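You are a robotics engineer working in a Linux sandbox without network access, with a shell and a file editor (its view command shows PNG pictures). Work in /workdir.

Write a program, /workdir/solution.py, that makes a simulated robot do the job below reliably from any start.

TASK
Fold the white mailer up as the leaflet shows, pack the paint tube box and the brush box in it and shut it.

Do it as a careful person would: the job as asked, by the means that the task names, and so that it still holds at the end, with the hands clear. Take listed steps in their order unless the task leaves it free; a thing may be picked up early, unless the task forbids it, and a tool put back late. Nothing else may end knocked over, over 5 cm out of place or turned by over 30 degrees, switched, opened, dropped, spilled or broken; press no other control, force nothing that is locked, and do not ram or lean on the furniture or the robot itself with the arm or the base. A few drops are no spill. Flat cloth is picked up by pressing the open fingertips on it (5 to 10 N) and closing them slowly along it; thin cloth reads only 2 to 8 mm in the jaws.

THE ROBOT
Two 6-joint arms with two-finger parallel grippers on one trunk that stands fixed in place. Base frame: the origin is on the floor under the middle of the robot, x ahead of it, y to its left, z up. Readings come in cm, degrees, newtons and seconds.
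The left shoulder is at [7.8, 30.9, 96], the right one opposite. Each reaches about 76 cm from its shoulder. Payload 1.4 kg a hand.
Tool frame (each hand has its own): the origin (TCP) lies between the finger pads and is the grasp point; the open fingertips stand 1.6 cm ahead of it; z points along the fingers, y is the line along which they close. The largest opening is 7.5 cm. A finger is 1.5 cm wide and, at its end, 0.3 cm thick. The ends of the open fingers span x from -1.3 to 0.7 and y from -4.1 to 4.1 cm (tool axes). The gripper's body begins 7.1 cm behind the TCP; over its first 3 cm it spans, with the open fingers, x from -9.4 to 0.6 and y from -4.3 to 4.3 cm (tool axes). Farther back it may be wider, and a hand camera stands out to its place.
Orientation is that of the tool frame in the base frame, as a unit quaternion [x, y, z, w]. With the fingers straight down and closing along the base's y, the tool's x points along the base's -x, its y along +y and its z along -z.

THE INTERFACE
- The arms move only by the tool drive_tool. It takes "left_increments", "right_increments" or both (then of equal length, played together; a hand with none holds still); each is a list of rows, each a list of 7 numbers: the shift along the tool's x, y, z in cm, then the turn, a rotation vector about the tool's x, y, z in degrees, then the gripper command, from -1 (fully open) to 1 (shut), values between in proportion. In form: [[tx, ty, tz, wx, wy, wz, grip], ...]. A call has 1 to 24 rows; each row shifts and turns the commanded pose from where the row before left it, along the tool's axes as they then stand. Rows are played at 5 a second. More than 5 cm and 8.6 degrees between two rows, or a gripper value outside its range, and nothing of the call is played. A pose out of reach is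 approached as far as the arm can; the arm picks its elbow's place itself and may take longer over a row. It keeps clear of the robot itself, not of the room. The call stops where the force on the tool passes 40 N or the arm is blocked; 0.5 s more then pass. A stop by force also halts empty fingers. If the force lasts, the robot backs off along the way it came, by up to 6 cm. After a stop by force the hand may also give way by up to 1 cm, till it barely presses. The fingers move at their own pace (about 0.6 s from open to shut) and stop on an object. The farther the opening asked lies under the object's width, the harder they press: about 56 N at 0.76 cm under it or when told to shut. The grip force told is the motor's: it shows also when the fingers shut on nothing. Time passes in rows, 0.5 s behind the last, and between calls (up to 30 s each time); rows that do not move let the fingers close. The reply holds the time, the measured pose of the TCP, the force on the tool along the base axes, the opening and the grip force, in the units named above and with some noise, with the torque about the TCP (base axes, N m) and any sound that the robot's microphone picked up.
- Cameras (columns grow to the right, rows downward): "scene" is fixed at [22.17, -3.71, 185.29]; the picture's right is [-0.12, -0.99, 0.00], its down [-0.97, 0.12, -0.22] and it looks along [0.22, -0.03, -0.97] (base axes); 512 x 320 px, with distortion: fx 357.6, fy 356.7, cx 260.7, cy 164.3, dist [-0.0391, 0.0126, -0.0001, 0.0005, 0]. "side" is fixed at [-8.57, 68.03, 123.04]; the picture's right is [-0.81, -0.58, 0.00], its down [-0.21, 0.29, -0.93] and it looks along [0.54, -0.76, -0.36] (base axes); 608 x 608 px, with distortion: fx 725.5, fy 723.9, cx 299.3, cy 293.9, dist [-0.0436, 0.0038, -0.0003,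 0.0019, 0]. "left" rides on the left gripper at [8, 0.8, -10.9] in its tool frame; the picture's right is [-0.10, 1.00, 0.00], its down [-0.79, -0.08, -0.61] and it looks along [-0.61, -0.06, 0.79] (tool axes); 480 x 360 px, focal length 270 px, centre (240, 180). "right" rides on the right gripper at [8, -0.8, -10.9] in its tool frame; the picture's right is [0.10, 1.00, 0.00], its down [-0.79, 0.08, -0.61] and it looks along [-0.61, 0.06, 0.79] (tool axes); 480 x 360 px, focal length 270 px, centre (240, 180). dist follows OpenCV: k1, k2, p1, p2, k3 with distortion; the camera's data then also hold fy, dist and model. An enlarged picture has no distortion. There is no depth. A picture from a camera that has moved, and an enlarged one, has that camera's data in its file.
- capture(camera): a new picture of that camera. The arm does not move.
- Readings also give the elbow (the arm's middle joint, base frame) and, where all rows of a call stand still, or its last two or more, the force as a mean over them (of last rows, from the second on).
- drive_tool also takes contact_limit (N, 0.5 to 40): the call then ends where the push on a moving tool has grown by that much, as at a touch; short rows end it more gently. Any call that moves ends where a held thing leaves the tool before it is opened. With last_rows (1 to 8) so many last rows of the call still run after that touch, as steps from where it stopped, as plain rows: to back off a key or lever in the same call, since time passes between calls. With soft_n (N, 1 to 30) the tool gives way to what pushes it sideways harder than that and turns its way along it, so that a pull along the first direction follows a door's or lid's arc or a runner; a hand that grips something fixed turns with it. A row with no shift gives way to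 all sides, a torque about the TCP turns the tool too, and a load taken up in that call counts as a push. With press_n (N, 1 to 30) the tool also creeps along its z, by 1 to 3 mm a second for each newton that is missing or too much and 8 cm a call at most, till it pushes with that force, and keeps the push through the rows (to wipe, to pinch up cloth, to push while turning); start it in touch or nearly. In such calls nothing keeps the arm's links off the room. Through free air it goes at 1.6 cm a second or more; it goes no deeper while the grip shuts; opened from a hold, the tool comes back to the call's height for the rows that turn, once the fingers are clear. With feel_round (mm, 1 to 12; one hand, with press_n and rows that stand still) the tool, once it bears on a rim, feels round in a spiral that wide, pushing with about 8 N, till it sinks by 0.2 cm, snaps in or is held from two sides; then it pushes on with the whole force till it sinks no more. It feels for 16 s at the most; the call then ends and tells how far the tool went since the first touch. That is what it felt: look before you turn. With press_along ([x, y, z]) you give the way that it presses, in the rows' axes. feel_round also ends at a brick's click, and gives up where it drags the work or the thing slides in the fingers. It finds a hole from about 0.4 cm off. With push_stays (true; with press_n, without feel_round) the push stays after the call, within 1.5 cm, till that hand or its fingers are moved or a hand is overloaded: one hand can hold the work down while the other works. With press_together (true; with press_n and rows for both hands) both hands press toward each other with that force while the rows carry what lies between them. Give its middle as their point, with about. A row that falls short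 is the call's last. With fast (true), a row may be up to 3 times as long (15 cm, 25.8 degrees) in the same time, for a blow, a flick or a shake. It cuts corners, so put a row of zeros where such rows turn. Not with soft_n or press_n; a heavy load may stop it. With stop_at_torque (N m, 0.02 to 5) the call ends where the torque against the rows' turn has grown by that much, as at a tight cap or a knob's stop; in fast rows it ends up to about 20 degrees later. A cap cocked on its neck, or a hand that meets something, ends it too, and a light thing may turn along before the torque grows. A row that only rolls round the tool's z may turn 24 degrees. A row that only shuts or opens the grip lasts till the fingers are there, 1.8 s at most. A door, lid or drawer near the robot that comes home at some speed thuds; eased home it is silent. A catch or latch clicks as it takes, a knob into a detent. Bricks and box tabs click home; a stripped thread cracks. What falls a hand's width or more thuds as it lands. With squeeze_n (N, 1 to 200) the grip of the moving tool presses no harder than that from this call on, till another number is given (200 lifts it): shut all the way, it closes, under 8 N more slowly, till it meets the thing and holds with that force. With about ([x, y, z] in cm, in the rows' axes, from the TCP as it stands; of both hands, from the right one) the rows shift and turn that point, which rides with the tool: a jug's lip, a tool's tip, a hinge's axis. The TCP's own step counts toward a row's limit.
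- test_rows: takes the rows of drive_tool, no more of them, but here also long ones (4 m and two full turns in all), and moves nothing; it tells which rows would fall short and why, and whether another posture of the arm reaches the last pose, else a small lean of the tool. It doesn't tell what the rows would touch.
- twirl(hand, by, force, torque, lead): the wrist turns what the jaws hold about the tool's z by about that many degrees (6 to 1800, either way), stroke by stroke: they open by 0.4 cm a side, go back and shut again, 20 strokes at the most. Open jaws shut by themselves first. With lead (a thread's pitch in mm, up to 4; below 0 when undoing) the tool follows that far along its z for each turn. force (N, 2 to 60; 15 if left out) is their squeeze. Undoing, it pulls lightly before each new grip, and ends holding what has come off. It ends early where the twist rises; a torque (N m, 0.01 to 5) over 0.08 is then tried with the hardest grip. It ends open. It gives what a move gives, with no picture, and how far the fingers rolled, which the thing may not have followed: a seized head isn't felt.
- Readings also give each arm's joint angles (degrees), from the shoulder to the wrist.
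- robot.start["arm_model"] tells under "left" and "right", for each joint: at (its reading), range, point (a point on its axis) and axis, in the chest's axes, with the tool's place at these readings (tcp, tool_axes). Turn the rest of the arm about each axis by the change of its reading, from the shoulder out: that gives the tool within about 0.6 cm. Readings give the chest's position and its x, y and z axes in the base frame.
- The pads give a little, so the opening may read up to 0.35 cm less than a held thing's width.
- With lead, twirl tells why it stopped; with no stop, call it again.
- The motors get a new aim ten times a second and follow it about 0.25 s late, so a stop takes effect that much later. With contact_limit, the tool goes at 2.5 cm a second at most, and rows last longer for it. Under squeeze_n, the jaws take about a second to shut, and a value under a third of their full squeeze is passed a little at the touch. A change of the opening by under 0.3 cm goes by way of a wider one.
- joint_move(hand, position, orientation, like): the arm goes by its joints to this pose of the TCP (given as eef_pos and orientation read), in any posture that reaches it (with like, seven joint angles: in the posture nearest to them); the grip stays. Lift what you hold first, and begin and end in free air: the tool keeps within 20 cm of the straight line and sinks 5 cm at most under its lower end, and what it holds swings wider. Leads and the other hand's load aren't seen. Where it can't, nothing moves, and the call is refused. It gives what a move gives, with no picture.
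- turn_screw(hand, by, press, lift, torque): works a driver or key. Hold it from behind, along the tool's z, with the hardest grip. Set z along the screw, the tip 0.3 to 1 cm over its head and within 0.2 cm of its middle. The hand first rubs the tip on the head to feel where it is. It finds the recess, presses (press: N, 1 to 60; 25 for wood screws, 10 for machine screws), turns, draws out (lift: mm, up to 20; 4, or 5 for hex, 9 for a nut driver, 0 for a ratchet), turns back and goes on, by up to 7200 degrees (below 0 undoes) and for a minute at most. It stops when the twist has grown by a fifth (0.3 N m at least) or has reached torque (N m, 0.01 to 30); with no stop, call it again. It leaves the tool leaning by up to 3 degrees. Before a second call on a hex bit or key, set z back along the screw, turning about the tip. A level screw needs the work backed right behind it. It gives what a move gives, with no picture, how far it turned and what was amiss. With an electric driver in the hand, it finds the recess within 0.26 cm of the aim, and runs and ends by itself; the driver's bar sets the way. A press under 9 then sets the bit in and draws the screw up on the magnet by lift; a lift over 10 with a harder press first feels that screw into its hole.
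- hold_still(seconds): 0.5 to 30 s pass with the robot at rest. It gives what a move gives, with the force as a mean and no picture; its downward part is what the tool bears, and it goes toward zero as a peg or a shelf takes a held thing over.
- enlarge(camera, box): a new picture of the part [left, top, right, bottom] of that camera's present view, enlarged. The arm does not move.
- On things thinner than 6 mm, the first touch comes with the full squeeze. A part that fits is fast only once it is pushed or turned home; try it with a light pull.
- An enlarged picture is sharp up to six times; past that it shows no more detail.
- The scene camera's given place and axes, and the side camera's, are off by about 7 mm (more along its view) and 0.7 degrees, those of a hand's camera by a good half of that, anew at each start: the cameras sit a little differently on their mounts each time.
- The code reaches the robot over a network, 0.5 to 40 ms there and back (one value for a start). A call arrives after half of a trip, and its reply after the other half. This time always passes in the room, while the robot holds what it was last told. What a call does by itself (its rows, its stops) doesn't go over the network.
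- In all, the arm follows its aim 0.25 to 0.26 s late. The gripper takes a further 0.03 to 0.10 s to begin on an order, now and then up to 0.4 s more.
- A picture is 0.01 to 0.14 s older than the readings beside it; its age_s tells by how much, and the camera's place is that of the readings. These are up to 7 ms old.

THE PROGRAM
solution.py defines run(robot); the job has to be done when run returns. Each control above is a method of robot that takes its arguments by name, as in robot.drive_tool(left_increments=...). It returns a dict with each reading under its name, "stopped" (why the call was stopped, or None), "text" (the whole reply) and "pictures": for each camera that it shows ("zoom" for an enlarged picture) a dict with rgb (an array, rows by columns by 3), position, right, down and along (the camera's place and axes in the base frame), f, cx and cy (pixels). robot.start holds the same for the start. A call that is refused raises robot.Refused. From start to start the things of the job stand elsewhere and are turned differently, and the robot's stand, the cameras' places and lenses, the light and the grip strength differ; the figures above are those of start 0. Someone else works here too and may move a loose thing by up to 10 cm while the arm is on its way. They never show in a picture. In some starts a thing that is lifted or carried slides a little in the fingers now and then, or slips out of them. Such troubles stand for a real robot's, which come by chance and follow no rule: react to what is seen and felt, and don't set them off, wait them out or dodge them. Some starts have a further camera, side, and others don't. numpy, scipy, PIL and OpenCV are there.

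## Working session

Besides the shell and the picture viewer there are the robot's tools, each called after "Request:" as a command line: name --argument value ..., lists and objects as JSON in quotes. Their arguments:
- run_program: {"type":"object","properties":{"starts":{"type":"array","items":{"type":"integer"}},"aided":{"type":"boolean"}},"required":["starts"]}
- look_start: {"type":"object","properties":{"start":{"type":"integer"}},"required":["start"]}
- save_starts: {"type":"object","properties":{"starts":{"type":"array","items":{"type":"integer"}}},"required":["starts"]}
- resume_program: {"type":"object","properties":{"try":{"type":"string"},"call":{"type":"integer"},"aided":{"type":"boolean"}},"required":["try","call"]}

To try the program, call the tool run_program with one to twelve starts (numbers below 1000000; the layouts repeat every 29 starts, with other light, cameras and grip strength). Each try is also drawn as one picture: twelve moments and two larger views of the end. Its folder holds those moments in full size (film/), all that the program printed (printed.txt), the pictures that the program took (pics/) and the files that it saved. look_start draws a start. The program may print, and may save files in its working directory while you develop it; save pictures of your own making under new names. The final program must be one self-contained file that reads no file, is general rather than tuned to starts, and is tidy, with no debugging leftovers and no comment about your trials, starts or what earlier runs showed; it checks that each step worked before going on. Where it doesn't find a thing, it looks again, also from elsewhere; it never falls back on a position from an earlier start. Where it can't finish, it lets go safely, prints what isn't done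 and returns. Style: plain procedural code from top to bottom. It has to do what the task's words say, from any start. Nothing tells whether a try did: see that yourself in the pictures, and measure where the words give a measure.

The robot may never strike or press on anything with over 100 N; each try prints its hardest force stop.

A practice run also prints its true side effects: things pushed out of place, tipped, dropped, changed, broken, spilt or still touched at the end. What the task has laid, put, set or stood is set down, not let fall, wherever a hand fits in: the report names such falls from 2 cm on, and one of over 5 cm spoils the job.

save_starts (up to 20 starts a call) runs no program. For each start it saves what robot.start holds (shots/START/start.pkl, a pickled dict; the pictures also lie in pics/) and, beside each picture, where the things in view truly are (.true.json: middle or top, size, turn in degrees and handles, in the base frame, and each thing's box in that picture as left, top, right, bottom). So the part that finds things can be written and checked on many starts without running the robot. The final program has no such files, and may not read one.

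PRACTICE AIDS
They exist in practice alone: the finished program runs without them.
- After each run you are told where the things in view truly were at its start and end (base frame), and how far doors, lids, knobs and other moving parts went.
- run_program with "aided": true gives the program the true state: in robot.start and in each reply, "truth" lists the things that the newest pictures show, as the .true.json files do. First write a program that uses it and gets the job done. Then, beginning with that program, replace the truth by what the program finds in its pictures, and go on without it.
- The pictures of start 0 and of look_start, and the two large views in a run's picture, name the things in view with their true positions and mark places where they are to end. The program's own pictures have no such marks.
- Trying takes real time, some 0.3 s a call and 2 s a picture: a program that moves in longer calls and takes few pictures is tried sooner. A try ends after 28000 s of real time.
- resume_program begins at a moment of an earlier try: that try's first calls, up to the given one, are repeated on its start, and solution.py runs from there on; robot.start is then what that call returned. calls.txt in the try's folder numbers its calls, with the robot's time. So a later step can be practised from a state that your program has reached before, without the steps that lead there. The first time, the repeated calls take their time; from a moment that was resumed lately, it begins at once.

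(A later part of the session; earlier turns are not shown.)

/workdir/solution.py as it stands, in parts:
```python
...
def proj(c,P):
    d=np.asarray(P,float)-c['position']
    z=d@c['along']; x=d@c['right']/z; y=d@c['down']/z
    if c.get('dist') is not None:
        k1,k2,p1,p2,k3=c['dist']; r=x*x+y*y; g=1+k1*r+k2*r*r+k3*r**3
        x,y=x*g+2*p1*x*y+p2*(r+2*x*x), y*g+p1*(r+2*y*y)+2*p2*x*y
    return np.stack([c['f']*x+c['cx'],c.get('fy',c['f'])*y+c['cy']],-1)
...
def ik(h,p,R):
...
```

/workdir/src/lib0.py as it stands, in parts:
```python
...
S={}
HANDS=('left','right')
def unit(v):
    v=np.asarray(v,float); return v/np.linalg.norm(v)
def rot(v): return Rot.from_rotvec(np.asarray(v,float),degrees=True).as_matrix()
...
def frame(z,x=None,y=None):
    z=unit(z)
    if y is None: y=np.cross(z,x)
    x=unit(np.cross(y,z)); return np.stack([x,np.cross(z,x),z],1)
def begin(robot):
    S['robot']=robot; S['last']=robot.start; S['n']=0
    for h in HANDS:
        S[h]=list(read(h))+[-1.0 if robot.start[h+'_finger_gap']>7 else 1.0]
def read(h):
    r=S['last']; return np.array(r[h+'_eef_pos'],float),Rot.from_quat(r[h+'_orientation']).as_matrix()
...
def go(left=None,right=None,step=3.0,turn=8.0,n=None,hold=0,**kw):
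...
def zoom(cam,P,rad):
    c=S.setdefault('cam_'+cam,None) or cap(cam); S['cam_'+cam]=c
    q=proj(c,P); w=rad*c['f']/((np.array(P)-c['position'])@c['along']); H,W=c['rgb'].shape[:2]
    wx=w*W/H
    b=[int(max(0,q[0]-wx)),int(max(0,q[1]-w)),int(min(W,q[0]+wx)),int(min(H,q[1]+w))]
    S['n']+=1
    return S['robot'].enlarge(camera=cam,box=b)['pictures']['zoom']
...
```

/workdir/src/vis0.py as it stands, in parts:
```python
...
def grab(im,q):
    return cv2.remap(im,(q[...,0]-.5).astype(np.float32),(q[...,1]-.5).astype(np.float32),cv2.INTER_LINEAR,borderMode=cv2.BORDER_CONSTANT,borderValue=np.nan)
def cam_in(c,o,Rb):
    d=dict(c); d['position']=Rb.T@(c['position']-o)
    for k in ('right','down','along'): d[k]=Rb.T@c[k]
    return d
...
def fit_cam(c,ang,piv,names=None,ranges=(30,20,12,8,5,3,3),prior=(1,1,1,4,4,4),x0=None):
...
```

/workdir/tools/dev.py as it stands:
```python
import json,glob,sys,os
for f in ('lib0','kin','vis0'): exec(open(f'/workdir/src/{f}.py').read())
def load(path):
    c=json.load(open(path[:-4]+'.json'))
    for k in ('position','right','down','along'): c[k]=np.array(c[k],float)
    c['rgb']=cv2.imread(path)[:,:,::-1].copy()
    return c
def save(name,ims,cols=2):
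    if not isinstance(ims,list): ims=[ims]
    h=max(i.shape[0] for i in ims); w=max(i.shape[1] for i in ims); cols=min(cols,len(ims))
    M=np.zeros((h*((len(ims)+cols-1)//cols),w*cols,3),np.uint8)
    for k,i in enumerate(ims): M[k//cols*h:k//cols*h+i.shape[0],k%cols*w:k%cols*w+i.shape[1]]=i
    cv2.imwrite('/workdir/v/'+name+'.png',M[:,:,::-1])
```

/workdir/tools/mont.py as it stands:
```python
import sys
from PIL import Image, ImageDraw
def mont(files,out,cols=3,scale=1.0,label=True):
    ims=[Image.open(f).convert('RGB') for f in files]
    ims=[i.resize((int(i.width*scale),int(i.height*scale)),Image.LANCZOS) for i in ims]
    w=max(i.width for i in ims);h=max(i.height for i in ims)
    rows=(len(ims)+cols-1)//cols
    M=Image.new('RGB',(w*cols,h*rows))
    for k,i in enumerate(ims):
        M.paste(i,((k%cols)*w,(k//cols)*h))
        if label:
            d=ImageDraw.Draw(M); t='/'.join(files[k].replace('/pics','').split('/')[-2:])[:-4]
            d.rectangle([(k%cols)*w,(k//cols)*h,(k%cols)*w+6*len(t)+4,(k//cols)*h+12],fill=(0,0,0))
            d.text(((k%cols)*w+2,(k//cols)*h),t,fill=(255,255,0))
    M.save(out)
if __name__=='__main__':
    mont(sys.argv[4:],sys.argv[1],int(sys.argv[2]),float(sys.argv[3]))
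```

Request:
run_program --starts '[0]'

```text
start 0: the program ran to its end; ended at 8 s after 12 calls; force stops 0; side effects: none; picture: runs/005_start0/film.png
truly, at the start (base frame, cm): white mailer middle [41.1, -4.9, 74.1], turned -91.0 degrees; paint tube box middle [55.9, -25.3, 76.0], turned -133.0 degrees; white mailer inside top [41.5, -4.9, 74.3], turned -91.0 degrees; brush box middle [56.6, 11.4, 75.5], turned -61.0 degrees; white mailer right inner wall middle [40.9, -21.2, 74.1], turned to 0.0 degrees (shut 90.0, open 0.0); white mailer left inner wall middle [41.3, 11.4, 74.1], turned to -0.0 degrees (shut 90.0, open 0.0); white mailer left wall top middle [41.2, 8.7, 74.1], turned to -0.0 degrees (shut 90.0, open 0.0); white mailer right wall top middle [40.9, -18.5, 74.1], turned to -0.0 degrees (shut 90.0, open 0.0)
truly, at the end (base frame, cm): white mailer middle [41.1, -4.9, 74.1], turned -91.0 degrees; paint tube box middle [55.9, -25.3, 76.0], turned -133.0 degrees; white mailer inside top [41.5, -4.9, 74.3], turned -91.0 degrees; brush box middle [56.6, 11.4, 75.5], turned -61.0 degrees; white mailer left inner wall middle [41.3, 11.4, 74.1], turned to -0.0 degrees (shut 90.0, open 0.0); white mailer left wall top middle [41.2, 8.7, 74.1], turned to -0.0 degrees (shut 90.0, open 0.0); white mailer right inner wall middle [40.9, -21.2, 74.1], turned to 0.0 degrees (shut 90.0, open 0.0); white mailer left front ear middle [34.5, 5.1, 74.1], turned to -0.0 degrees (shut 90.0, open 0.0); white mailer left outer wall middle [41.2, 5.9, 74.1], turned to -0.0 degrees (shut 90.0, open 0.0); white mailer right wall top middle [40.9, -18.5, 74.1], turned to -0.0 degrees (shut 90.0, open 0.0); measuring jug middle [72.0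, 60.0, 98.2], turned 100.0 degrees
truly, parts that move: white mailer right inner wall turns from 90 (shut) to 0 (open) degrees: 0 at the start, 0 to 0 on the way, 0 at the end; white mailer left inner wall turns from 90 (shut) to 0 (open) degrees: -0 at the start, -0 to -0 on the way, -0 at the end; white mailer left wall top turns from 90 (shut) to 0 (open) degrees: -0 at the start, -0 to -0 on the way, -0 at the end; white mailer right wall top turns from 90 (shut) to 0 (open) degrees: -0 at the start, -0 to -0 on the way, -0 at the end; white mailer left front ear turns from 90 (shut) to 0 (open) degrees: -0 at the start, -0 to -0 on the way, -0 at the end; white mailer left outer wall turns from 90 (shut) to 0 (open) degrees: -0 at the start, -0 to -0 on the way, -0 at the end
(array([-13.91,  25.24,  73.2 ,  98.21, 108.15,  43.84]), np.float64(-10.20834305475357))
1 y left t 1.8 p [31.39 40.37 99.42] err [-1.61  1.37 -0.58] [ -6.91  -4.18 -16.72] F [-1.8, 0.3, -0.5] gap 0.01 q [-16.7, 16.6, 0.0, 84.4, 87.2, 104.8, 22.3]
[[-0.7855801415859508, -0.5835767893391757, -0.20567443227192184], [-0.6176189852707035, 0.7597216655689075, 0.2033956240886017], [0.03755835697929984, 0.28681199732539886, -0.9572503580627333]]
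(array([ -4.36,  25.35,  77.49,  96.54, 105.19, -36.68]), np.float64(-8.542899484628819))
5 x left t 5.5 p [31.47 40.58 99.28] err [-1.53  1.58 -0.72] [ -6.33  -2.92 -15.96] F [1.5, -0.2, -0.3] gap 0.01 q [-6.7, 14.1, 0.0, 91.2, 86.8, 103.8, -56.7]
[[-0.5867916028651023, 0.7769197653500821, -0.22819135175413102], [0.7485644023728688, 0.6279282545789797, 0.2129728682286688], [0.30875062802714076, -0.045845232137809375, -0.9500375068296392]]
(array([ -4.36,  25.35,  77.49,  96.54, 105.19, -36.68]), np.float64(-8.542899484628819))
9 xo left t 7.4 p [31.41 40.53 99.27] err [-1.59  1.53 -0.73] [ -6.47  -3.21 -16.24] F [0.3, -0.2, 0.0] gap 7.48 q [-6.6, 13.6, 0.0, 91.6, 86.5, 103.6, -57.0]
[[-0.5847509735601559, 0.7800778848124618, -0.2225865956138553], [0.7522593094346605, 0.6241332940076687, 0.21110083533710933], [0.3035987982343443, -0.04400141972315398, -0.9517834022365641]]
```

```bash
cd /workdir; cat >> src/lib0.py <<'E'
TIP=np.array([0.0,0,1.6])
def ori(az,tilt,xaz):
    a,t,b=np.radians([az,tilt,xaz])
    ax=np.array([-np.sin(a),np.cos(a),0])
    return rot(-ax*tilt)@frame([0,0,-1],x=[np.cos(b),np.sin(b),0])
def W(tip,R,g=None,h=None):
    o,Rb=S['box']; R=Rb@R
    return (o+Rb@np.array(tip,float)-R@TIP+(S.get('off'+h,0) if h else 0),R,g)
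def truth(tag,words=''):
    T=S['tr']
    print(tag,' | '.join(f"{t['name'][13:]} {t['now']}" for t in T if 'now' in t and abs(t['now'])>=.5),[(t['centre'],t['yaw'],t['tilt']) for t in T if t['name']=='white mailer'])
def cap(c):
    S['n']+=1; r=S['robot'].capture(camera=c); S['tr']=r.get('truth',[]); return r['pictures'][c]
def tipb(h):
    o,Rb=S['box']; p,R=read(h); return Rb.T@(p+R@TIP-S.get('off'+h,0)-o)
def show(tag,hs=HANDS):
    r=S['last']
    for h in hs:
        p,R=read(h)
        print(S['n'],tag,h[0],'t',r['clock'],'tip',tipb(h) if 'box' in S else p,'err',p-S[h][0],'F',r[h+'_wrist_force'],'gap',r[h+'_finger_gap'],'m %.0f'%ik(h,p,R)[1])
E
cat > src/e2.py <<'E'
def calib(h,ang={}):
    o,Rb=S['box']; c=cam_in(cap(h),o,Rb); p,R=read(h); tip=Rb.T@(p+R@TIP-o)
    x,cc,q,m=fit_cam(c,ang,tip); print('calib',h,x,q); S['off'+h]=-Rb@x[:3]
def run(robot):
    begin(robot)
    S['box']=(np.array([41.1,-4.9,74]),rot([0,0,-.7]))
    cam=robot.start['pictures']['side']; S['cam_side']=cam
    p=np.array([33,36,97.]); d=unit(p-cam['position'])
    for name,g in (('y',1),('x',1),('x',-1)):
        best=[]
        for a in range(0,360,10):
            z=rot(d*a)@unit(np.cross(d,[0,0,1]))
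            for s in (1,-1):
                R=frame(z,**{name:s*d}); best.append((min(8,ik('left',p,R)[1])-z[2],a,R))
        R=max(best,key=lambda t:t[0])[2]; print(ik('left',p,R))
        go(left=(p,R,g),hold=3); show(name,['left']); print(read('left')[0],read('left')[1].tolist())
        zoom('side',p-5*R[:,2]-2*R[:,0],10)
    RL=ori(-90,30,180); RR=ori(90,10,180)
    go(left=W([0,4,8],RL,1),right=W([0,-20.5,8],RR,1)); show('pre')
    calib('left'); calib('right')
    go(left=W([0,4,1],RL,1,'left'),right=W([0,-20.3,1],RR,1,'right')); show('pre')
    r=go(left=(None,None),n=8,press_n=8,push_stays=True); show('press'); print(r['text'])
    for z in (0.4,0,-.3,-.6):
        go(right=W([0,-20.3,z],RR,1,'right')); show('down',['right'])
    cap('right')
    for v,z in ((-19,-.4),(-18.2,-.3),(-17.8,0.5),(-17.4,1.5),(-16,2),(-14,2)):
        go(right=W([0,v,z],RR,1,'right'),step=.4); show('push'); cap('right'); truth('')
E
cat src/{lib0,kin,vis0,e2}.py > solution.py
```

```text
(no output)
```

Request:
run_program --starts '[0]' --aided true

```text
start 0: the program ran to its end; ended at 28 s after 28 calls; force stops 0; side effects: mailer is still touched; picture: runs/006_start0/film.png
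truly, at the start (base frame, cm): white mailer middle [41.1, -4.9, 74.1], turned -91.0 degrees; paint tube box middle [55.9, -25.3, 76.0], turned -133.0 degrees; white mailer inside top [41.5, -4.9, 74.3], turned -91.0 degrees; brush box middle [56.6, 11.4, 75.5], turned -61.0 degrees; white mailer right inner wall middle [40.9, -21.2, 74.1], turned to 0.0 degrees (shut 90.0, open 0.0); white mailer left inner wall middle [41.3, 11.4, 74.1], turned to -0.0 degrees (shut 90.0, open 0.0); white mailer left wall top middle [41.2, 8.7, 74.1], turned to -0.0 degrees (shut 90.0, open 0.0); white mailer right wall top middle [40.9, -18.5, 74.1], turned to -0.0 degrees (shut 90.0, open 0.0)
truly, at the end (base frame, cm): white mailer middle [41.7, -6.5, 74.1], turned -90.0 degrees; paint tube box middle [55.9, -25.3, 76.0], turned -133.0 degrees; white mailer inside top [42.1, -6.5, 74.3], turned -90.0 degrees; brush box middle [56.6, 11.4, 75.5], turned -61.0 degrees; white mailer right wall top middle [41.6, -20.1, 74.2], turned to -0.0 degrees (shut 90.0, open 0.0); white mailer right outer wall middle [41.6, -17.3, 74.2], turned to 0.0 degrees (shut 90.0, open 0.0); white mailer right inner wall middle [41.6, -22.8, 74.2], turned to -0.0 degrees (shut 90.0, open 0.0); white mailer left outer wall middle [41.7, 4.3, 74.2], turned to 0.0 degrees (shut 90.0, open 0.0); white mailer right front ear middle [34.9, -16.3, 74.2], turned to 0.0 degrees (shut 90.0, open 0.0); white mailer back wall middle [48.5, -6.6, 74.1], turned to 0.0 degrees (shut 90.0, open 0.0); white mailer left back ear middle [48.4, 3.3, 74.2], turned to 0.0 degrees (shut 90.0, open 0.0); white mailer left wall top middle [41.8, 7.1, 74.2], turned to -0.0 degrees (shut 90.0, open 0.0); white mailer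 right back ear middle [48.3, -16.4, 74.2], turned to 0.0 degrees (shut 90.0, open 0.0); white mailer front wall middle [34.9, -6.5, 74.2], turned to 0.0 degrees (shut 90.0, open 0.0); white mailer left front ear middle [35.1, 3.4, 74.2], turned to 0.0 degrees (shut 90.0, open 0.0); white mailer left inner wall middle [41.8, 9.8, 74.2], turned to -0.0 degrees (shut 90.0, open 0.0)
truly, parts that move: white mailer right inner wall turns from 90 (shut) to 0 (open) degrees: 0 at the start, 0 to 0 on the way, -0 at the end; white mailer left inner wall turns from 90 (shut) to 0 (open) degrees: -0 at the start, -0 to -0 on the way, -0 at the end; white mailer left wall top turns from 90 (shut) to 0 (open) degrees: -0 at the start, -0 to -0 on the way, -0 at the end; white mailer right wall top turns from 90 (shut) to 0 (open) degrees: -0 at the start, -0 to -0 on the way, -0 at the end; white mailer left front ear turns from 90 (shut) to 0 (open) degrees: -0 at the start, -0 to -0 on the way, 0 at the end; white mailer left outer wall turns from 90 (shut) to 0 (open) degrees: -0 at the start, -0 to -0 on the way, 0 at the end; white mailer left back ear turns from 90 (shut) to 0 (open) degrees: 0 at the start, 0 to 0 on the way, 0 at the end; white mailer left lid wing turns from 90 (shut) to 0 (open) degrees: 0 at the start, 0 to 0 on the way, 0 at the end
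.97, 2.25, 3.29]
left_still pressing with: 8
left_ft_torque: [0.03, -0.01, -0.02]
left_finger_gap: 0.0
left_grip_force: 43.3
left_joint angles: [30.1, 54.7, 0.0, 82.1, 26.5, 63.9, 33.6]
left_elbow: [26.4, 18.26, 111.41]
right_eef_pos: [41.0, -26.13, 77.62]
right_orientation: [0.004, 0.996, 0.084, 0.008]
right_wrist_force: [0.4, -0.4, 0.5]
right_mean force: [0.21, -0.08, 0.48]
right_ft_torque: [-0.01, 0.0, -0.02]
right_finger_gap: 0.0
right_grip_force: 42.7
right_joint angles: [1.6, 39.2, 0.0, 101.0, 38.5, 80.5, 2.2]
right_elbow: [24.77, -29.38, 116.64]
left joints allow a turn about the tool's z of: [160.0, -80.0]
chest position: [0.0, -0.01, 96.0]
chest axes: [[1.0, 0.0, 0.0], [0.0, 1.0, 0.0], [0.0, 0.0, 1.0]]
12 down r t 17.5 tip [  0.38 -20.54   0.78] err [ 0.36 -0.23  0.38] F [0.2, -0.6, 0.8] gap 0.0 m 50
13 down r t 18.2 tip [  0.38 -20.49   0.47] err [ 0.36 -0.18  0.47] F [0.4, -0.4, 0.7] gap 0.0 m 51
14 down r t 19.0 tip [  0.39 -20.49   0.16] err [ 0.37 -0.18  0.46] F [0.8, 1.2, -0.2] gap 0.0 m 52
15 down r t 19.7 tip [  0.39 -20.44  -0.16] err [ 0.37 -0.13  0.44] F [0.6, -0.1, -0.1] gap 0.0 m 52
17 push l t 21.1 tip [0.52 2.5  0.7 ] err [ 0.49 -1.46 -0.32] F [-2.2, 3.2, 5.7] gap 0.0 m 61
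17 push r t 21.1 tip [  0.26 -19.31  -0.13] err [ 0.23 -0.3   0.27] F [-0.6, 0.1, -0.1] gap 0.0 m 52
  [([41.6, -6.3, 74.1], -90.0, 0)]
19 push l t 22.3 tip [0.61 2.28 0.69] err [ 0.58 -1.67 -0.34] F [-1.4, 3.2, 9.0] gap 0.0 m 61
19 push r t 22.3 tip [  0.17 -18.54  -0.12] err [ 0.15 -0.33  0.18] F [-0.4, -0.8, 0.5] gap 0.0 m 52
  [([41.7, -6.5, 74.1], -90.0, 0)]
21 push l t 23.5 tip [0.61 2.27 0.71] err [ 0.58 -1.68 -0.32] F [0.3, 3.1, 7.5] gap 0.0 m 61
21 push r t 23.5 tip [ -0.15 -18.03  -0.03] err [-0.15 -0.22 -0.53] F [0.4, 0.0, -0.3] gap 0.0 m 52
  [([41.7, -6.5, 74.1], -90.0, 0)]
23 push l t 24.7 tip [0.61 2.26 0.71] err [ 0.58 -1.69 -0.32] F [-0.9, 3.8, 7.9] gap 0.0 m 61
23 push r t 24.7 tip [ -0.47 -17.65   0.75] err [-0.44 -0.23 -0.75] F [-0.4, -0.2, -2.0] gap 0.0 m 50
  [([41.7, -6.5, 74.1], -90.0, 0)]
25 push l t 26.1 tip [0.61 2.25 0.7 ] err [ 0.58 -1.7  -0.33] F [-0.6, 4.0, 7.7] gap 0.0 m 61
25 push r t 26.1 tip [ -0.46 -16.36   1.25] err [-0.44 -0.34 -0.75] F [0.4, -0.1, 0.0] gap 0.0 m 49
  [([41.7, -6.5, 74.1], -90.0, 0)]
27 push l t 27.8 tip [0.61 2.24 0.7 ] err [ 0.58 -1.71 -0.33] F [-1.6, 4.5, 7.7] gap 0.0 m 61
27 push r t 27.8 tip [ -0.28 -14.22   1.55] err [-0.27 -0.21 -0.45] F [0.1, -0.3, -0.6] gap 0.0 m 49
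  [([41.7, -6.5, 74.1], -90.0, 0)]
```

```bash
cd /workdir; head -36 runs/006_start0/printed.txt; ls runs/006_start0/pics | grep png; python3 tools/mont.py v/a.png 3 0.9 $(ls runs/006_start0/pics/*zoom.png)
```

```text
(array([ -0.28,  13.18,  95.19,  79.71, 121.77,  49.67]), np.float64(8.294867915825833))
1 y l t 2.9 tip [-8.91 41.54 21.64] err [-0.11 -0.08 -0.01] F [-1.0, 0.8, 0.0] gap 0.02 m 8
[32.89 35.92 96.99] [[-0.6921501024334182, -0.7116874031879278, -0.12012192075151151], [-0.6551481537000948, 0.5496827062409433, 0.5182951081796832], [-0.30283515714785386, 0.4374356668165692, -0.8467236296407334]]
(array([  9.13,  16.82,  98.55,  78.26, 119.99, -29.55]), np.float64(9.737627641910095))
3 x l t 6.5 tip [-8.72 41.77 21.53] err [ 0.1   0.12 -0.13] F [0.9, -0.3, -0.7] gap 0.02 m 10
[33.1  36.12 96.87] [[-0.7122551475139056, 0.6900113283800418, -0.1287515885228413], [0.5377531013065133, 0.6543014348948102, 0.5317059660468554], [0.4511254890550652, 0.3094737452544286, -0.8370852968025573]]
(array([  9.13,  16.82,  98.55,  78.26, 119.99, -29.55]), np.float64(9.737627641910095))
5 x l t 8.4 tip [-8.77 41.78 21.59] err [ 0.05  0.14 -0.07] F [0.5, 0.5, 0.9] gap 7.49 m 10
[33.05 36.14 96.93] [[-0.7092471336317538, 0.693188266128669, -0.12829080690630382], [0.5414441272100081, 0.652180961730719, 0.5305640868601897], [0.4514496212701187, 0.3068387538390871, -0.8378801934629692]]
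7 pre l t 11.8 tip [0.41 4.21 8.55] err [0.38 0.2  0.55] F [1.2, -0.4, 0.6] gap 0.0 m 50
7 pre r t 11.8 tip [ -0.38 -20.89   8.04] err [-0.39 -0.37  0.04] F [-2.7, -0.1, 0.1] gap 0.0 m 38
calib left [-0.67  1.12  0.11  1.36  3.14 -0.07] (248, 1.0, 0.08919896988127186)
calib right [ 0.28  0.41 -0.54  0.19  0.73 -1.88] (220, 1.0, 0.09531038660593952)
10 pre l t 14.6 tip [0.08 4.33 1.36] err [0.07 0.32 0.37] F [-1.0, 0.4, 1.0] gap 0.0 m 60
10 pre r t 14.6 tip [  0.49 -20.57   1.51] err [ 0.46 -0.27  0.51] F [-0.5, 0.5, -0.3] gap 0.0 m 49
11 press l t 16.8 tip [0.27 3.26 0.77] err [ 0.25 -0.72 -0.24] F [-2.6, 2.6, 4.2] gap 0.0 m 62
11 press r t 16.8 tip [  0.47 -20.55   1.51] err [ 0.44 -0.25  0.51] F [0.4, -0.4, 0.5] gap 0.0 m 49
clock: 16.8
left_eef_pos: [42.06, -1.95, 76.03]
left_orientation: [0.004, 0.965, -0.264, 0.002]
left_wrist_force: [-2.6, 2.6, 4.2]
left_mean force: [-1.97, 2.25, 3.29]
left_still pressing with: 8
left_ft_torque: [0.03, -0.01, -0.02]
left_finger_gap: 0.0
left_grip_force: 43.3
left_joint angles: [30.1, 54.7, 0.0, 82.1, 26.5, 63.9, 33.6]
left_elbow: [26.4, 18.26, 111.41]
right_eef_pos: [41.0, -26.13, 77.62]
right_orientation: [0.004, 0.996, 0.084, 0.008]
right_wrist_force: [0.4, -0.4, 0.5]
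right_mean force: [0.21, -0.08, 0.48]
right_ft_torque: [-0.01, 0.0, -0.02]
right_finger_gap: 0.0
right_grip_force: 42.7
right_joint angles: [1.6, 39.2, 0.0, 101.0, 38.5, 80.5, 2.2]
000_left.png
000_right.png
000_scene.png
000_side.png
002_zoom.png
005_zoom.png
007_zoom.png
010_left.png
011_right.png
019_right.png
021_right.png
023_right.png
026_right.png
028_right.png
030_right.png
032_right.png
```

View /workdir/v/a.png

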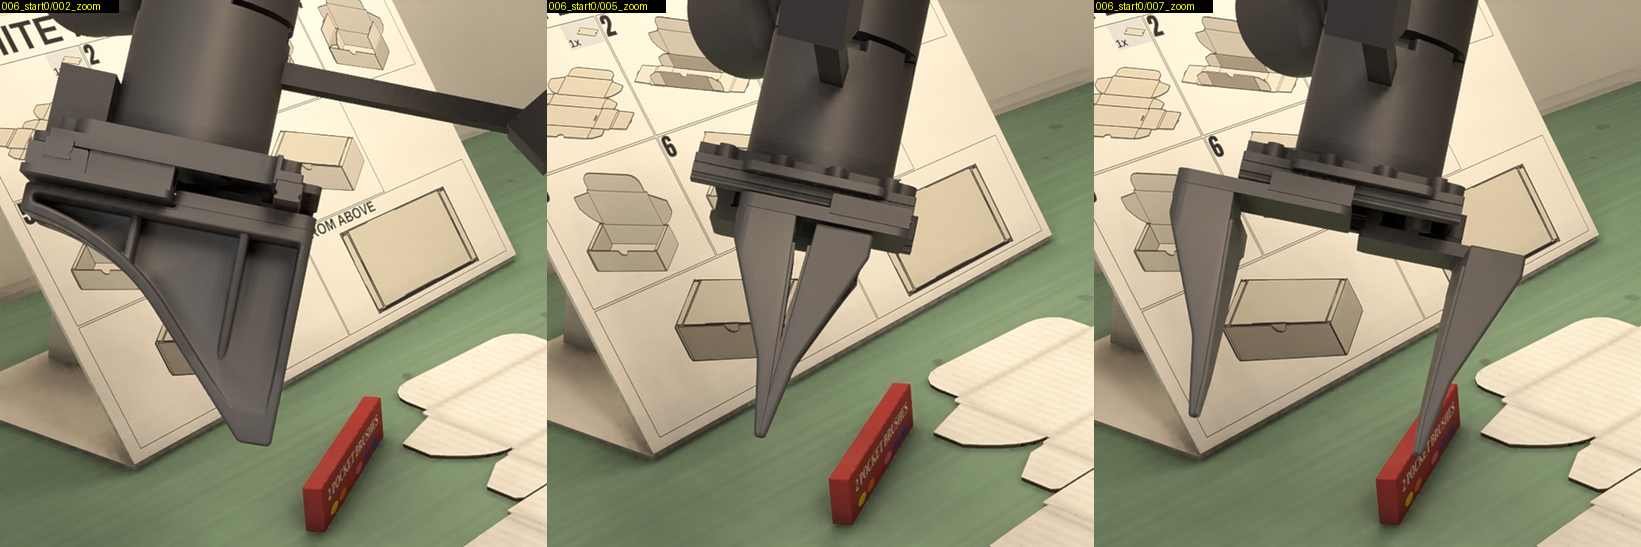

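```bash
cd /workdir; python3 - <<'E'
exec(open('tools/dev.py').read())
ims=[]
for n,p,R,ax,off in (('002',[32.89,35.92,96.99],[[-0.6921501024334182, -0.7116874031879278, -0.12012192075151151], [-0.6551481537000948, 0.5496827062409433, 0.5182951081796832], [-0.30283515714785386, 0.4374356668165692, -0.8467236296407334]],0,0),('005',[33.1,36.12,96.87],[[-0.7122551475139056, 0.6900113283800418, -0.1287515885228413], [0.5377531013065133, 0.6543014348948102, 0.5317059660468554], [0.4511254890550652, 0.3094737452544286, -0.8370852968025573]],1,.6)):
    c=load(f'runs/006_start0/pics/{n}_zoom.png'); R=np.array(R); s=45
    A,Z=np.meshgrid(np.arange(-11,6,1/s),np.arange(-12,4,1/s))
    P=p+A[...,None]*R[:,ax]+Z[...,None]*R[:,2]+off*R[:,1-ax]
    im=np.nan_to_num(grab(c['rgb'].astype(np.float32),proj(c,P))); im=(255*(im/255)**.6).astype(np.uint8)
    for k in range(17):
        for j in range(16): cv2.circle(im,(k*s,j*s),1,(255,0,0),-1)
        cv2.putText(im,str(k-11),(k*s-5,10),0,.4,(255,255,0)); cv2.putText(im,str(k-12),(0,k*s+4),0,.4,(255,255,0))
    ims.append(im)
save('a',ims)
E
cat > src/e2.py <<'E'
def calib(h,ang={}):
    o,Rb=S['box']; c=cam_in(cap(h),o,Rb); p,R=read(h); tip=Rb.T@(p+R@TIP-o)
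    x,cc,q,m=fit_cam(c,ang,tip); print('calib',h,x,q); S['off'+h]=-Rb@x[:3]
def run(robot):
    begin(robot)
    S['box']=(np.array([41.1,-4.9,74]),rot([0,0,-.7]))
    RL=ori(-90,30,180); RR=ori(90,10,180)
    go(left=W([0,4,8],RL,1),right=W([0,-20.5,8],RR,1)); show('pre')
    calib('left'); calib('right')
    go(left=W([0,4,1],RL,1,'left'),right=W([0,-20.3,1],RR,1,'right')); show('pre')
    for z in (0,-.5,-1,-1.5,-2):
        go(left=W([0,4,z],RL,1,'left'),right=W([0,-20.3,max(z,-1.5)],RR,1,'right'),hold=2); show('down')
    calib('right')
    for v,z in ((-19,-.8),(-18.2,-.8),(-17.6,-.8),(-17.4,0.5),(-17.2,1.5),(-16,2),(-14,2)):
        go(right=W([0,v,z],RR,1,'right'),step=.4); show('push',['right']); cap('right'); truth('')
E
cat src/{lib0,kin,vis0,e2}.py > solution.py
```

```text
(no output)
```

View /workdir/v/a.png

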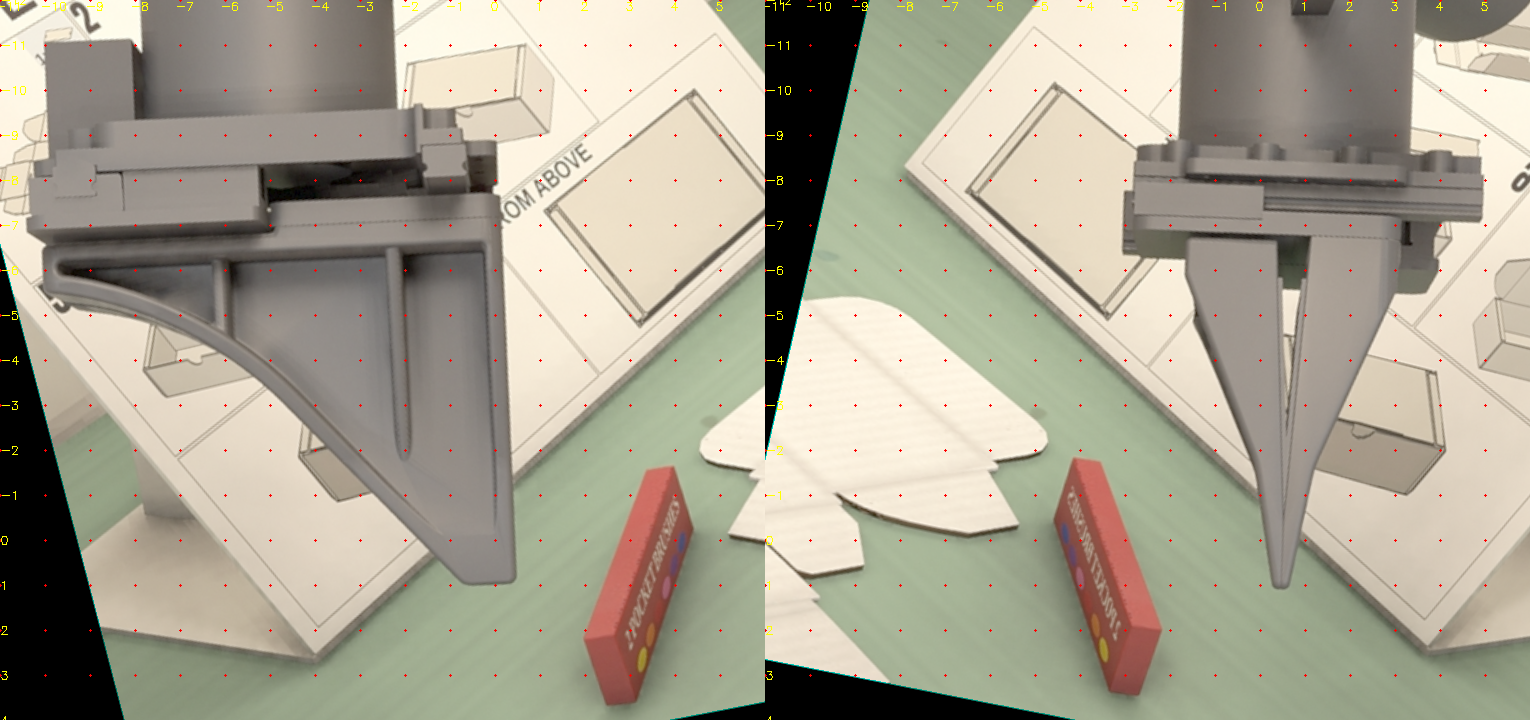

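Request:
run_program --starts '[0]' --aided true

```text
start 0: the program ran to its end; ended at 23 s after 24 calls; force stops 0; side effects: mailer is still touched; mailer right inner is still touched; picture: runs/007_start0/film.png
truly, at the start (base frame, cm): white mailer middle [41.1, -4.9, 74.1], turned -91.0 degrees; paint tube box middle [55.9, -25.3, 76.0], turned -133.0 degrees; white mailer inside top [41.5, -4.9, 74.3], turned -91.0 degrees; brush box middle [56.6, 11.4, 75.5], turned -61.0 degrees; white mailer right inner wall middle [40.9, -21.2, 74.1], turned to 0.0 degrees (shut 90.0, open 0.0); white mailer left inner wall middle [41.3, 11.4, 74.1], turned to -0.0 degrees (shut 90.0, open 0.0); white mailer left wall top middle [41.2, 8.7, 74.1], turned to -0.0 degrees (shut 90.0, open 0.0); white mailer right wall top middle [40.9, -18.5, 74.1], turned to -0.0 degrees (shut 90.0, open 0.0)
truly, at the end (base frame, cm): white mailer middle [41.3, -5.3, 74.1], turned -92.0 degrees; paint tube box middle [55.9, -25.3, 76.0], turned -133.0 degrees; white mailer inside top [41.7, -5.4, 74.3], turned -92.0 degrees; brush box middle [56.6, 11.4, 75.5], turned -61.0 degrees; white mailer right inner wall middle [40.8, -21.5, 75.0], turned to 9.2 degrees (shut 90.0, open 0.0); white mailer left outer wall middle [41.7, 5.5, 74.2], turned to 0.1 degrees (shut 90.0, open 0.0); white mailer right wall top middle [40.9, -18.9, 74.2], turned to 9.1 degrees (shut 90.0, open 0.0); white mailer left back ear middle [48.3, 4.3, 74.2], turned to 0.0 degrees (shut 90.0, open 0.0); white mailer back wall middle [48.2, -5.6, 74.2], turned to 0.0 degrees (shut 90.0, open 0.0); white mailer right outer wall middle [41.0, -16.1, 74.1], turned to 0.0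 degrees (shut 90.0, open 0.0); white mailer left wall top middle [41.8, 8.2, 74.2], turned to -0.0 degrees (shut 90.0, open 0.0); white mailer left front ear middle [34.9, 4.7, 74.2], turned to 0.0 degrees (shut 90.0, open 0.0); white mailer front wall middle [34.5, -5.1, 74.2], turned to 0.1 degrees (shut 90.0, open 0.0); white mailer left inner wall middle [41.8, 10.9, 74.2], turned to -0.0 degrees (shut 90.0, open 0.0); white mailer right front ear middle [34.3, -15.0, 74.2], turned to 0.0 degrees (shut 90.0, open 0.0); white mailer right back ear middle [47.7, -15.4, 74.2], turned to 0.2 degrees (shut 90.0, open 0.0)
truly, parts that move: white mailer right inner wall turns from 90 (shut) to 0 (open) degrees: 0 at the start, 0 to 9.2 on the way, 9.2 at the end; white mailer left inner wall turns from 90 (shut) to 0 (open) degrees: -0 at the start, -0 to -0 on the way, -0 at the end; white mailer left wall top turns from 90 (shut) to 0 (open) degrees: -0 at the start, -0 to -0 on the way, -0 at the end; white mailer right wall top turns from 90 (shut) to 0 (open) degrees: -0 at the start, -0 to 9.1 on the way, 9.1 at the end; white mailer left outer wall turns from 90 (shut) to 0 (open) degrees: -0 at the start, -0 to 0.1 on the way, 0.1 at the end; white mailer left back ear turns from 90 (shut) to 0 (open) degrees: 0 at the start, 0 to 0 on the way, 0 at the end; white mailer left front ear turns from 90 (shut) to 0 (open) degrees: -0 at the start, -0 to -0 on the way, 0 at the end; white mailer back wall turns from 90 (shut) to 0 (open) degrees: -0 at the start, -0 to -0 on the way, 0 at the end
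0.07599791156505276)
calib right [ 0.27  0.41 -0.54  0.2   0.76 -1.86] (219, 1.0, 0.08552707702060247)
4 pre l t 6.9 tip [-0.12  4.47  1.19] err [-0.12  0.46  0.2 ] F [-1.1, 0.3, 0.3] gap 0.01 m 61
4 pre r t 6.9 tip [  0.38 -20.42   1.45] err [ 0.35 -0.12  0.45] F [-0.5, 0.5, 1.2] gap 0.02 m 50
5 down l t 8.1 tip [0.02 4.34 0.81] err [0.01 0.34 0.82] F [-1.4, 0.3, 1.1] gap 0.01 m 61
5 down r t 8.1 tip [  0.3  -20.51   0.48] err [ 0.28 -0.21  0.48] F [0.9, -0.6, -0.5] gap 0.02 m 51
6 down l t 9.2 tip [0.08 4.18 0.75] err [0.07 0.19 1.25] F [-1.2, 1.6, 3.0] gap 0.01 m 61
6 down r t 9.2 tip [  0.35 -20.43  -0.03] err [ 0.33 -0.13  0.47] F [1.3, -0.4, 0.1] gap 0.02 m 52
7 down l t 10.4 tip [0.11 4.03 0.73] err [0.1  0.05 1.72] F [-2.1, 3.0, 4.0] gap 0.01 m 61
7 down r t 10.4 tip [  0.32 -20.49  -0.53] err [ 0.3  -0.19  0.47] F [-0.6, 0.7, 1.2] gap 0.02 m 53
8 down l t 11.5 tip [0.19 3.83 0.67] err [ 0.19 -0.13  2.15] F [-2.5, 2.8, 6.7] gap 0.01 m 61
8 down r t 11.5 tip [  0.32 -20.48  -0.62] err [ 0.3  -0.18  0.88] F [-0.2, -0.5, 5.1] gap 0.02 m 53
9 down l t 12.7 tip [0.2  3.74 0.64] err [ 0.2  -0.21  2.61] F [-2.2, 3.6, 7.6] gap 0.01 m 60
9 down r t 12.7 tip [  0.32 -20.47  -0.62] err [ 0.3  -0.17  0.88] F [-0.1, -0.4, 4.1] gap 0.02 m 53
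calib right [ 0.07  1.14 -0.46  0.23  0.84 -1.7 ] (163, 0.9815950920245399, 0.09553405092442817)
11 push r t 14.7 tip [  0.07 -19.31  -0.49] err [ 0.05 -0.3   0.31] F [-1.4, 1.2, 1.3] gap 0.02 m 53
  [([41.3, -5.6, 74.1], -91.0, 0)]
13 push r t 15.9 tip [  0.04 -18.69  -0.5 ] err [ 0.03 -0.48  0.3 ] F [-0.9, -1.2, 1.1] gap 0.02 m 53
  [([41.3, -5.6, 74.1], -91.0, 0)]
15 push r t 16.9 tip [  0.05 -18.47  -0.51] err [ 0.03 -0.86  0.29] F [-0.8, -2.2, 1.9] gap 0.02 m 53
  [([41.3, -5.6, 74.1], -91.0, 0)]
17 push r t 18.4 tip [ -0.04 -18.48  -0.29] err [-0.05 -1.04 -0.79] F [-0.7, -1.7, -0.5] gap 0.02 m 52
 right outer wall 0.9 [([41.3, -5.6, 74.1], -91.0, 0)]
19 push r t 19.6 tip [ -0.04 -18.41   0.64] err [-0.05 -1.17 -0.86] F [0.7, -2.2, -0.6] gap 0.02 m 50
 right inner wall 1.7 | right wall top 2.1 | right outer wall 3.9 [([41.3, -5.6, 74.1], -91.0, 0)]
21 push r t 20.9 tip [ -0.01 -18.24   1.07] err [-0.04 -2.14 -0.92] F [0.5, -5.0, -0.4] gap 0.02 m 49
 right inner wall 4.0 | right wall top 4.4 | right outer wall 4.0 [([41.3, -5.6, 74.1], -91.0, 0)]
23 push r t 22.7 tip [ -0.28 -17.72   1.24] err [-0.31 -3.53 -0.74] F [0.7, -6.9, 0.3] gap 0.02 m 48
 right inner wall 9.2 | right wall top 9.1 [([41.3, -5.3, 74.1], -92.0, 0)]
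```

```bash
cd /workdir; python3 - <<'E'
exec(open('tools/dev.py').read())
import pickle
ims=[]
for i in (0,1,2,3):
    s=pickle.load(open(f'shots/{i}/start.pkl','rb')); S['last']=s
    for h in HANDS:
        c=s['pictures'][h]; p,R=read(h); print(i,h,R.T@(c['position']-p),c['f'],c['cx'],c['cy'],c.get('dist'), np.round(R.T@c['along'],4),np.round(R.T@c['right'],4))
        im=cv2.resize(c['rgb'][130:200,130:350],None,fx=4,fy=4,interpolation=cv2.INTER_CUBIC)
        for x in (-.6,.6):
            for y in (-3.75,3.75):
                q=(proj(c,p+R@[x,y,1.0])-[130,130])*4; cv2.circle(im,(int(q[0]),int(q[1])),3,(255,0,0),-1)
        ims.append(im)
save('a',ims)
E
ls runs/007_start0/pics | grep png | tr '\n' ' '; head -5 runs/007_start0/printed.txt
```

```text
0 left [  7.98   0.7  -10.97] 270.4 240.0 180.0 None [-0.61 -0.06  0.79] [-0.1  1.   0. ]
0 right [  7.97  -0.79 -10.96] 270.4 240.0 180.0 None [-0.61  0.06  0.79] [0.1 1.  0. ]
1 left [  7.9    0.8  -10.93] 270.4 240.0 180.0 None [-0.61 -0.06  0.79] [-0.1  1.  -0. ]
1 right [  7.95  -0.75 -11.  ] 270.4 240.0 180.0 None [-0.61  0.06  0.79] [ 0.1  1.  -0. ]
2 left [  7.91   0.84 -10.97] 270.4 240.0 180.0 None [-0.61 -0.06  0.79] [-0.1  1.   0. ]
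2 right [  8.    -0.71 -10.99] 270.4 240.0 180.0 None [-0.61  0.06  0.79] [0.1 1.  0. ]
3 left [  7.97   0.71 -10.94] 270.4 240.0 180.0 None [-0.61 -0.06  0.79] [-0.1  1.   0. ]
3 right [  7.95  -0.8  -11.  ] 270.4 240.0 180.0 None [-0.61  0.06  0.79] [0.1 1.  0. ]
000_left.png 000_right.png 000_scene.png 000_side.png 002_left.png 003_right.png 012_right.png 014_right.png 016_right.png 018_right.png 021_right.png 023_right.png 025_right.png 027_right.png 1 pre l t 4.0 tip [-0.06  4.46  8.27] err [-0.06  0.45  0.27] F [-1.6, 1.4, 0.5] gap 0.01 m 50
1 pre r t 4.0 tip [ -0.26 -20.84   8.26] err [-0.27 -0.33  0.26] F [-1.1, -0.6, 0.2] gap 0.02 m 37
calib left [-0.58  1.13  0.09  1.25  2.93 -0.05] (252, 1.0, 0.07599791156505276)
calib right [ 0.27  0.41 -0.54  0.2   0.76 -1.86] (219, 1.0, 0.08552707702060247)
4 pre l t 6.9 tip [-0.12  4.47  1.19] err [-0.12  0.46  0.2 ] F [-1.1, 0.3, 0.3] gap 0.01 m 61
```

View /workdir/v/a.png

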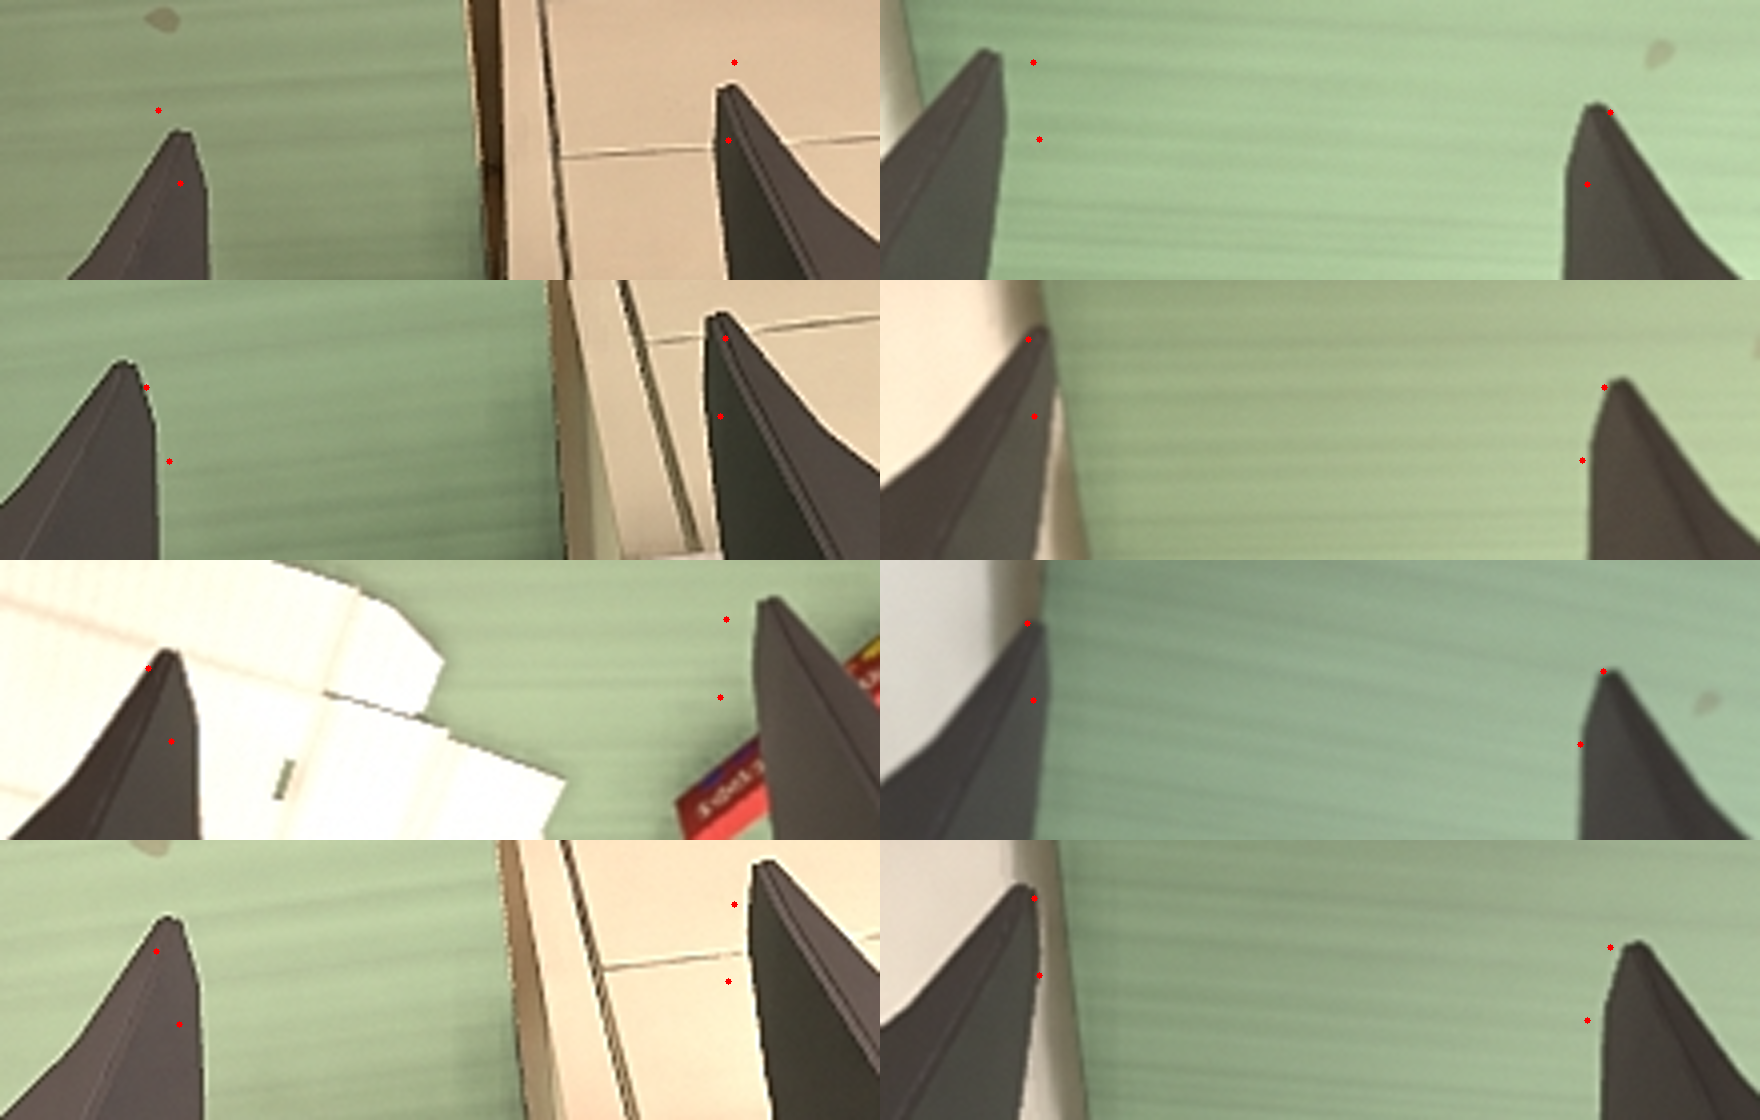

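```bash
cd /workdir; cat >> src/vis0.py <<'E'
def apexes(c,p,R):
    g=c['rgb'].astype(np.float32).mean(2); out=[]
    for y in (-3.85,3.85):
        q=proj(c,p+R@[.5,y,1.0]); x0,y0=int(q[0])-30,int(q[1])-26
        w=cv2.resize(g[y0:y0+66,x0:x0+60],None,fx=5,fy=5,interpolation=cv2.INTER_CUBIC)
        dark=np.percentile(w[-40:],15); th=dark*1.25+25
        for it in range(2):
            n,lab=cv2.connectedComponents((w<th).astype(np.uint8))
            k=np.bincount(lab[-1],minlength=n); k[0]=0; r,cc=np.nonzero(lab==k.argmax())
            top=r.min(); col=cc[r<top+8].mean()
            if top<25: return None
            th=(np.median(w[top-25:top-12,max(0,int(col)-10):int(col)+10])+np.median(w[r[r<top+40],cc[r<top+40]]))/2
        out.append([x0+(col+.5)/5,y0+top/5])
    return np.array(out)
APEX=np.array([.5,3.86,1.0])
def mount(c,p,R):
    m=apexes(c,p,R)
    if m is None: return None
    P=p+(APEX*[[1,-1,1],[1,1,1]])@R.T
    s=least_squares(lambda x:(proj(c,P-R@x)-m).ravel(),np.zeros(3))
    return s.x,np.abs(s.fun).max()
E
python3 - <<'E'
exec(open('tools/dev.py').read())
import pickle
X={h:[] for h in HANDS}
for i in range(20):
    s=pickle.load(open(f'shots/{i}/start.pkl','rb')); S['last']=s
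    for h in HANDS:
        m=mount(s['pictures'][h],*read(h)); print(i,h[0],m and (m[0],round(m[1],1)),end='; ')
        if m and m[1]<1.5: X[h].append(m[0])
    print()
for h in HANDS: print(np.mean(X[h],0),np.std(X[h],0),len(X[h]))
E
```

```text
0 l (array([ 0.71, -0.05, -0.76]), np.float64(0.0)); 0 r (array([-1.4 ,  0.9 ,  1.44]), np.float64(5.9)); 
1 l (array([-0.41,  0.15, -0.2 ]), np.float64(0.3)); 1 r None; 
2 l (array([-0.39, -0.44,  0.02]), np.float64(0.2)); 2 r None; 
3 l (array([-0.52, -0.32, -0.24]), np.float64(0.7)); 3 r (array([-0.48, -0.06,  0.35]), np.float64(0.4)); 
4 l (array([-0.13,  0.03, -0.56]), np.float64(0.1)); 4 r (array([-0.26, -0.41, -0.18]), np.float64(0.1)); 
5 l None; 5 r (array([-0.24,  0.1 , -0.75]), np.float64(0.2)); 
6 l (array([-0.67,  0.22, -0.48]), np.float64(0.1)); 6 r (array([-0.37,  0.21, -0.06]), np.float64(0.1)); 
7 l None; 7 r None; 
8 l (array([-0.16, -0.28,  0.2 ]), np.float64(0.1)); 8 r None; 
9 l None; 9 r None; 
10 l (array([ 0.1 ,  0.15, -0.35]), np.float64(0.2)); 10 r (array([ 0.33, -0.23, -0.61]), np.float64(0.3)); 
11 l (array([ 0.05, -0.09,  0.09]), np.float64(0.2)); 11 r (array([-0.37,  0.09, -0.55]), np.float64(0.0)); 
12 l (array([-0.2 , -0.25,  0.28]), np.float64(0.5)); 12 r None; 
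13 l (array([ 0.04,  0.05, -0.6 ]), np.float64(0.0)); 13 r None; 
14 l (array([ 0.08, -0.09,  0.07]), np.float64(0.1)); 14 r None; 
15 l (array([ 0.07,  0.23, -0.52]), np.float64(0.3)); 15 r (array([ 0.02,  0.06, -0.21]), np.float64(0.5)); 
16 l (array([ 0.08, -0.65, -0.16]), np.float64(0.5)); 16 r None; 
17 l (array([ 0.82, -0.18, -0.98]), np.float64(0.3)); 17 r None; 
18 l (array([-0.69, -0.15,  0.27]), np.float64(0.4)); 18 r (array([-0.19, -0.08, -0.15]), np.float64(0.1)); 
19 l (array([-0.12, -0.5 , -0.69]), np.float64(0.3)); 19 r (array([-0.1 ,  0.05, -0.36]), np.float64(0.0)); 
[-0.08 -0.13 -0.27] [0.4  0.25 0.38] 17
[-0.18 -0.03 -0.28] [0.23 0.18 0.31] 9
```

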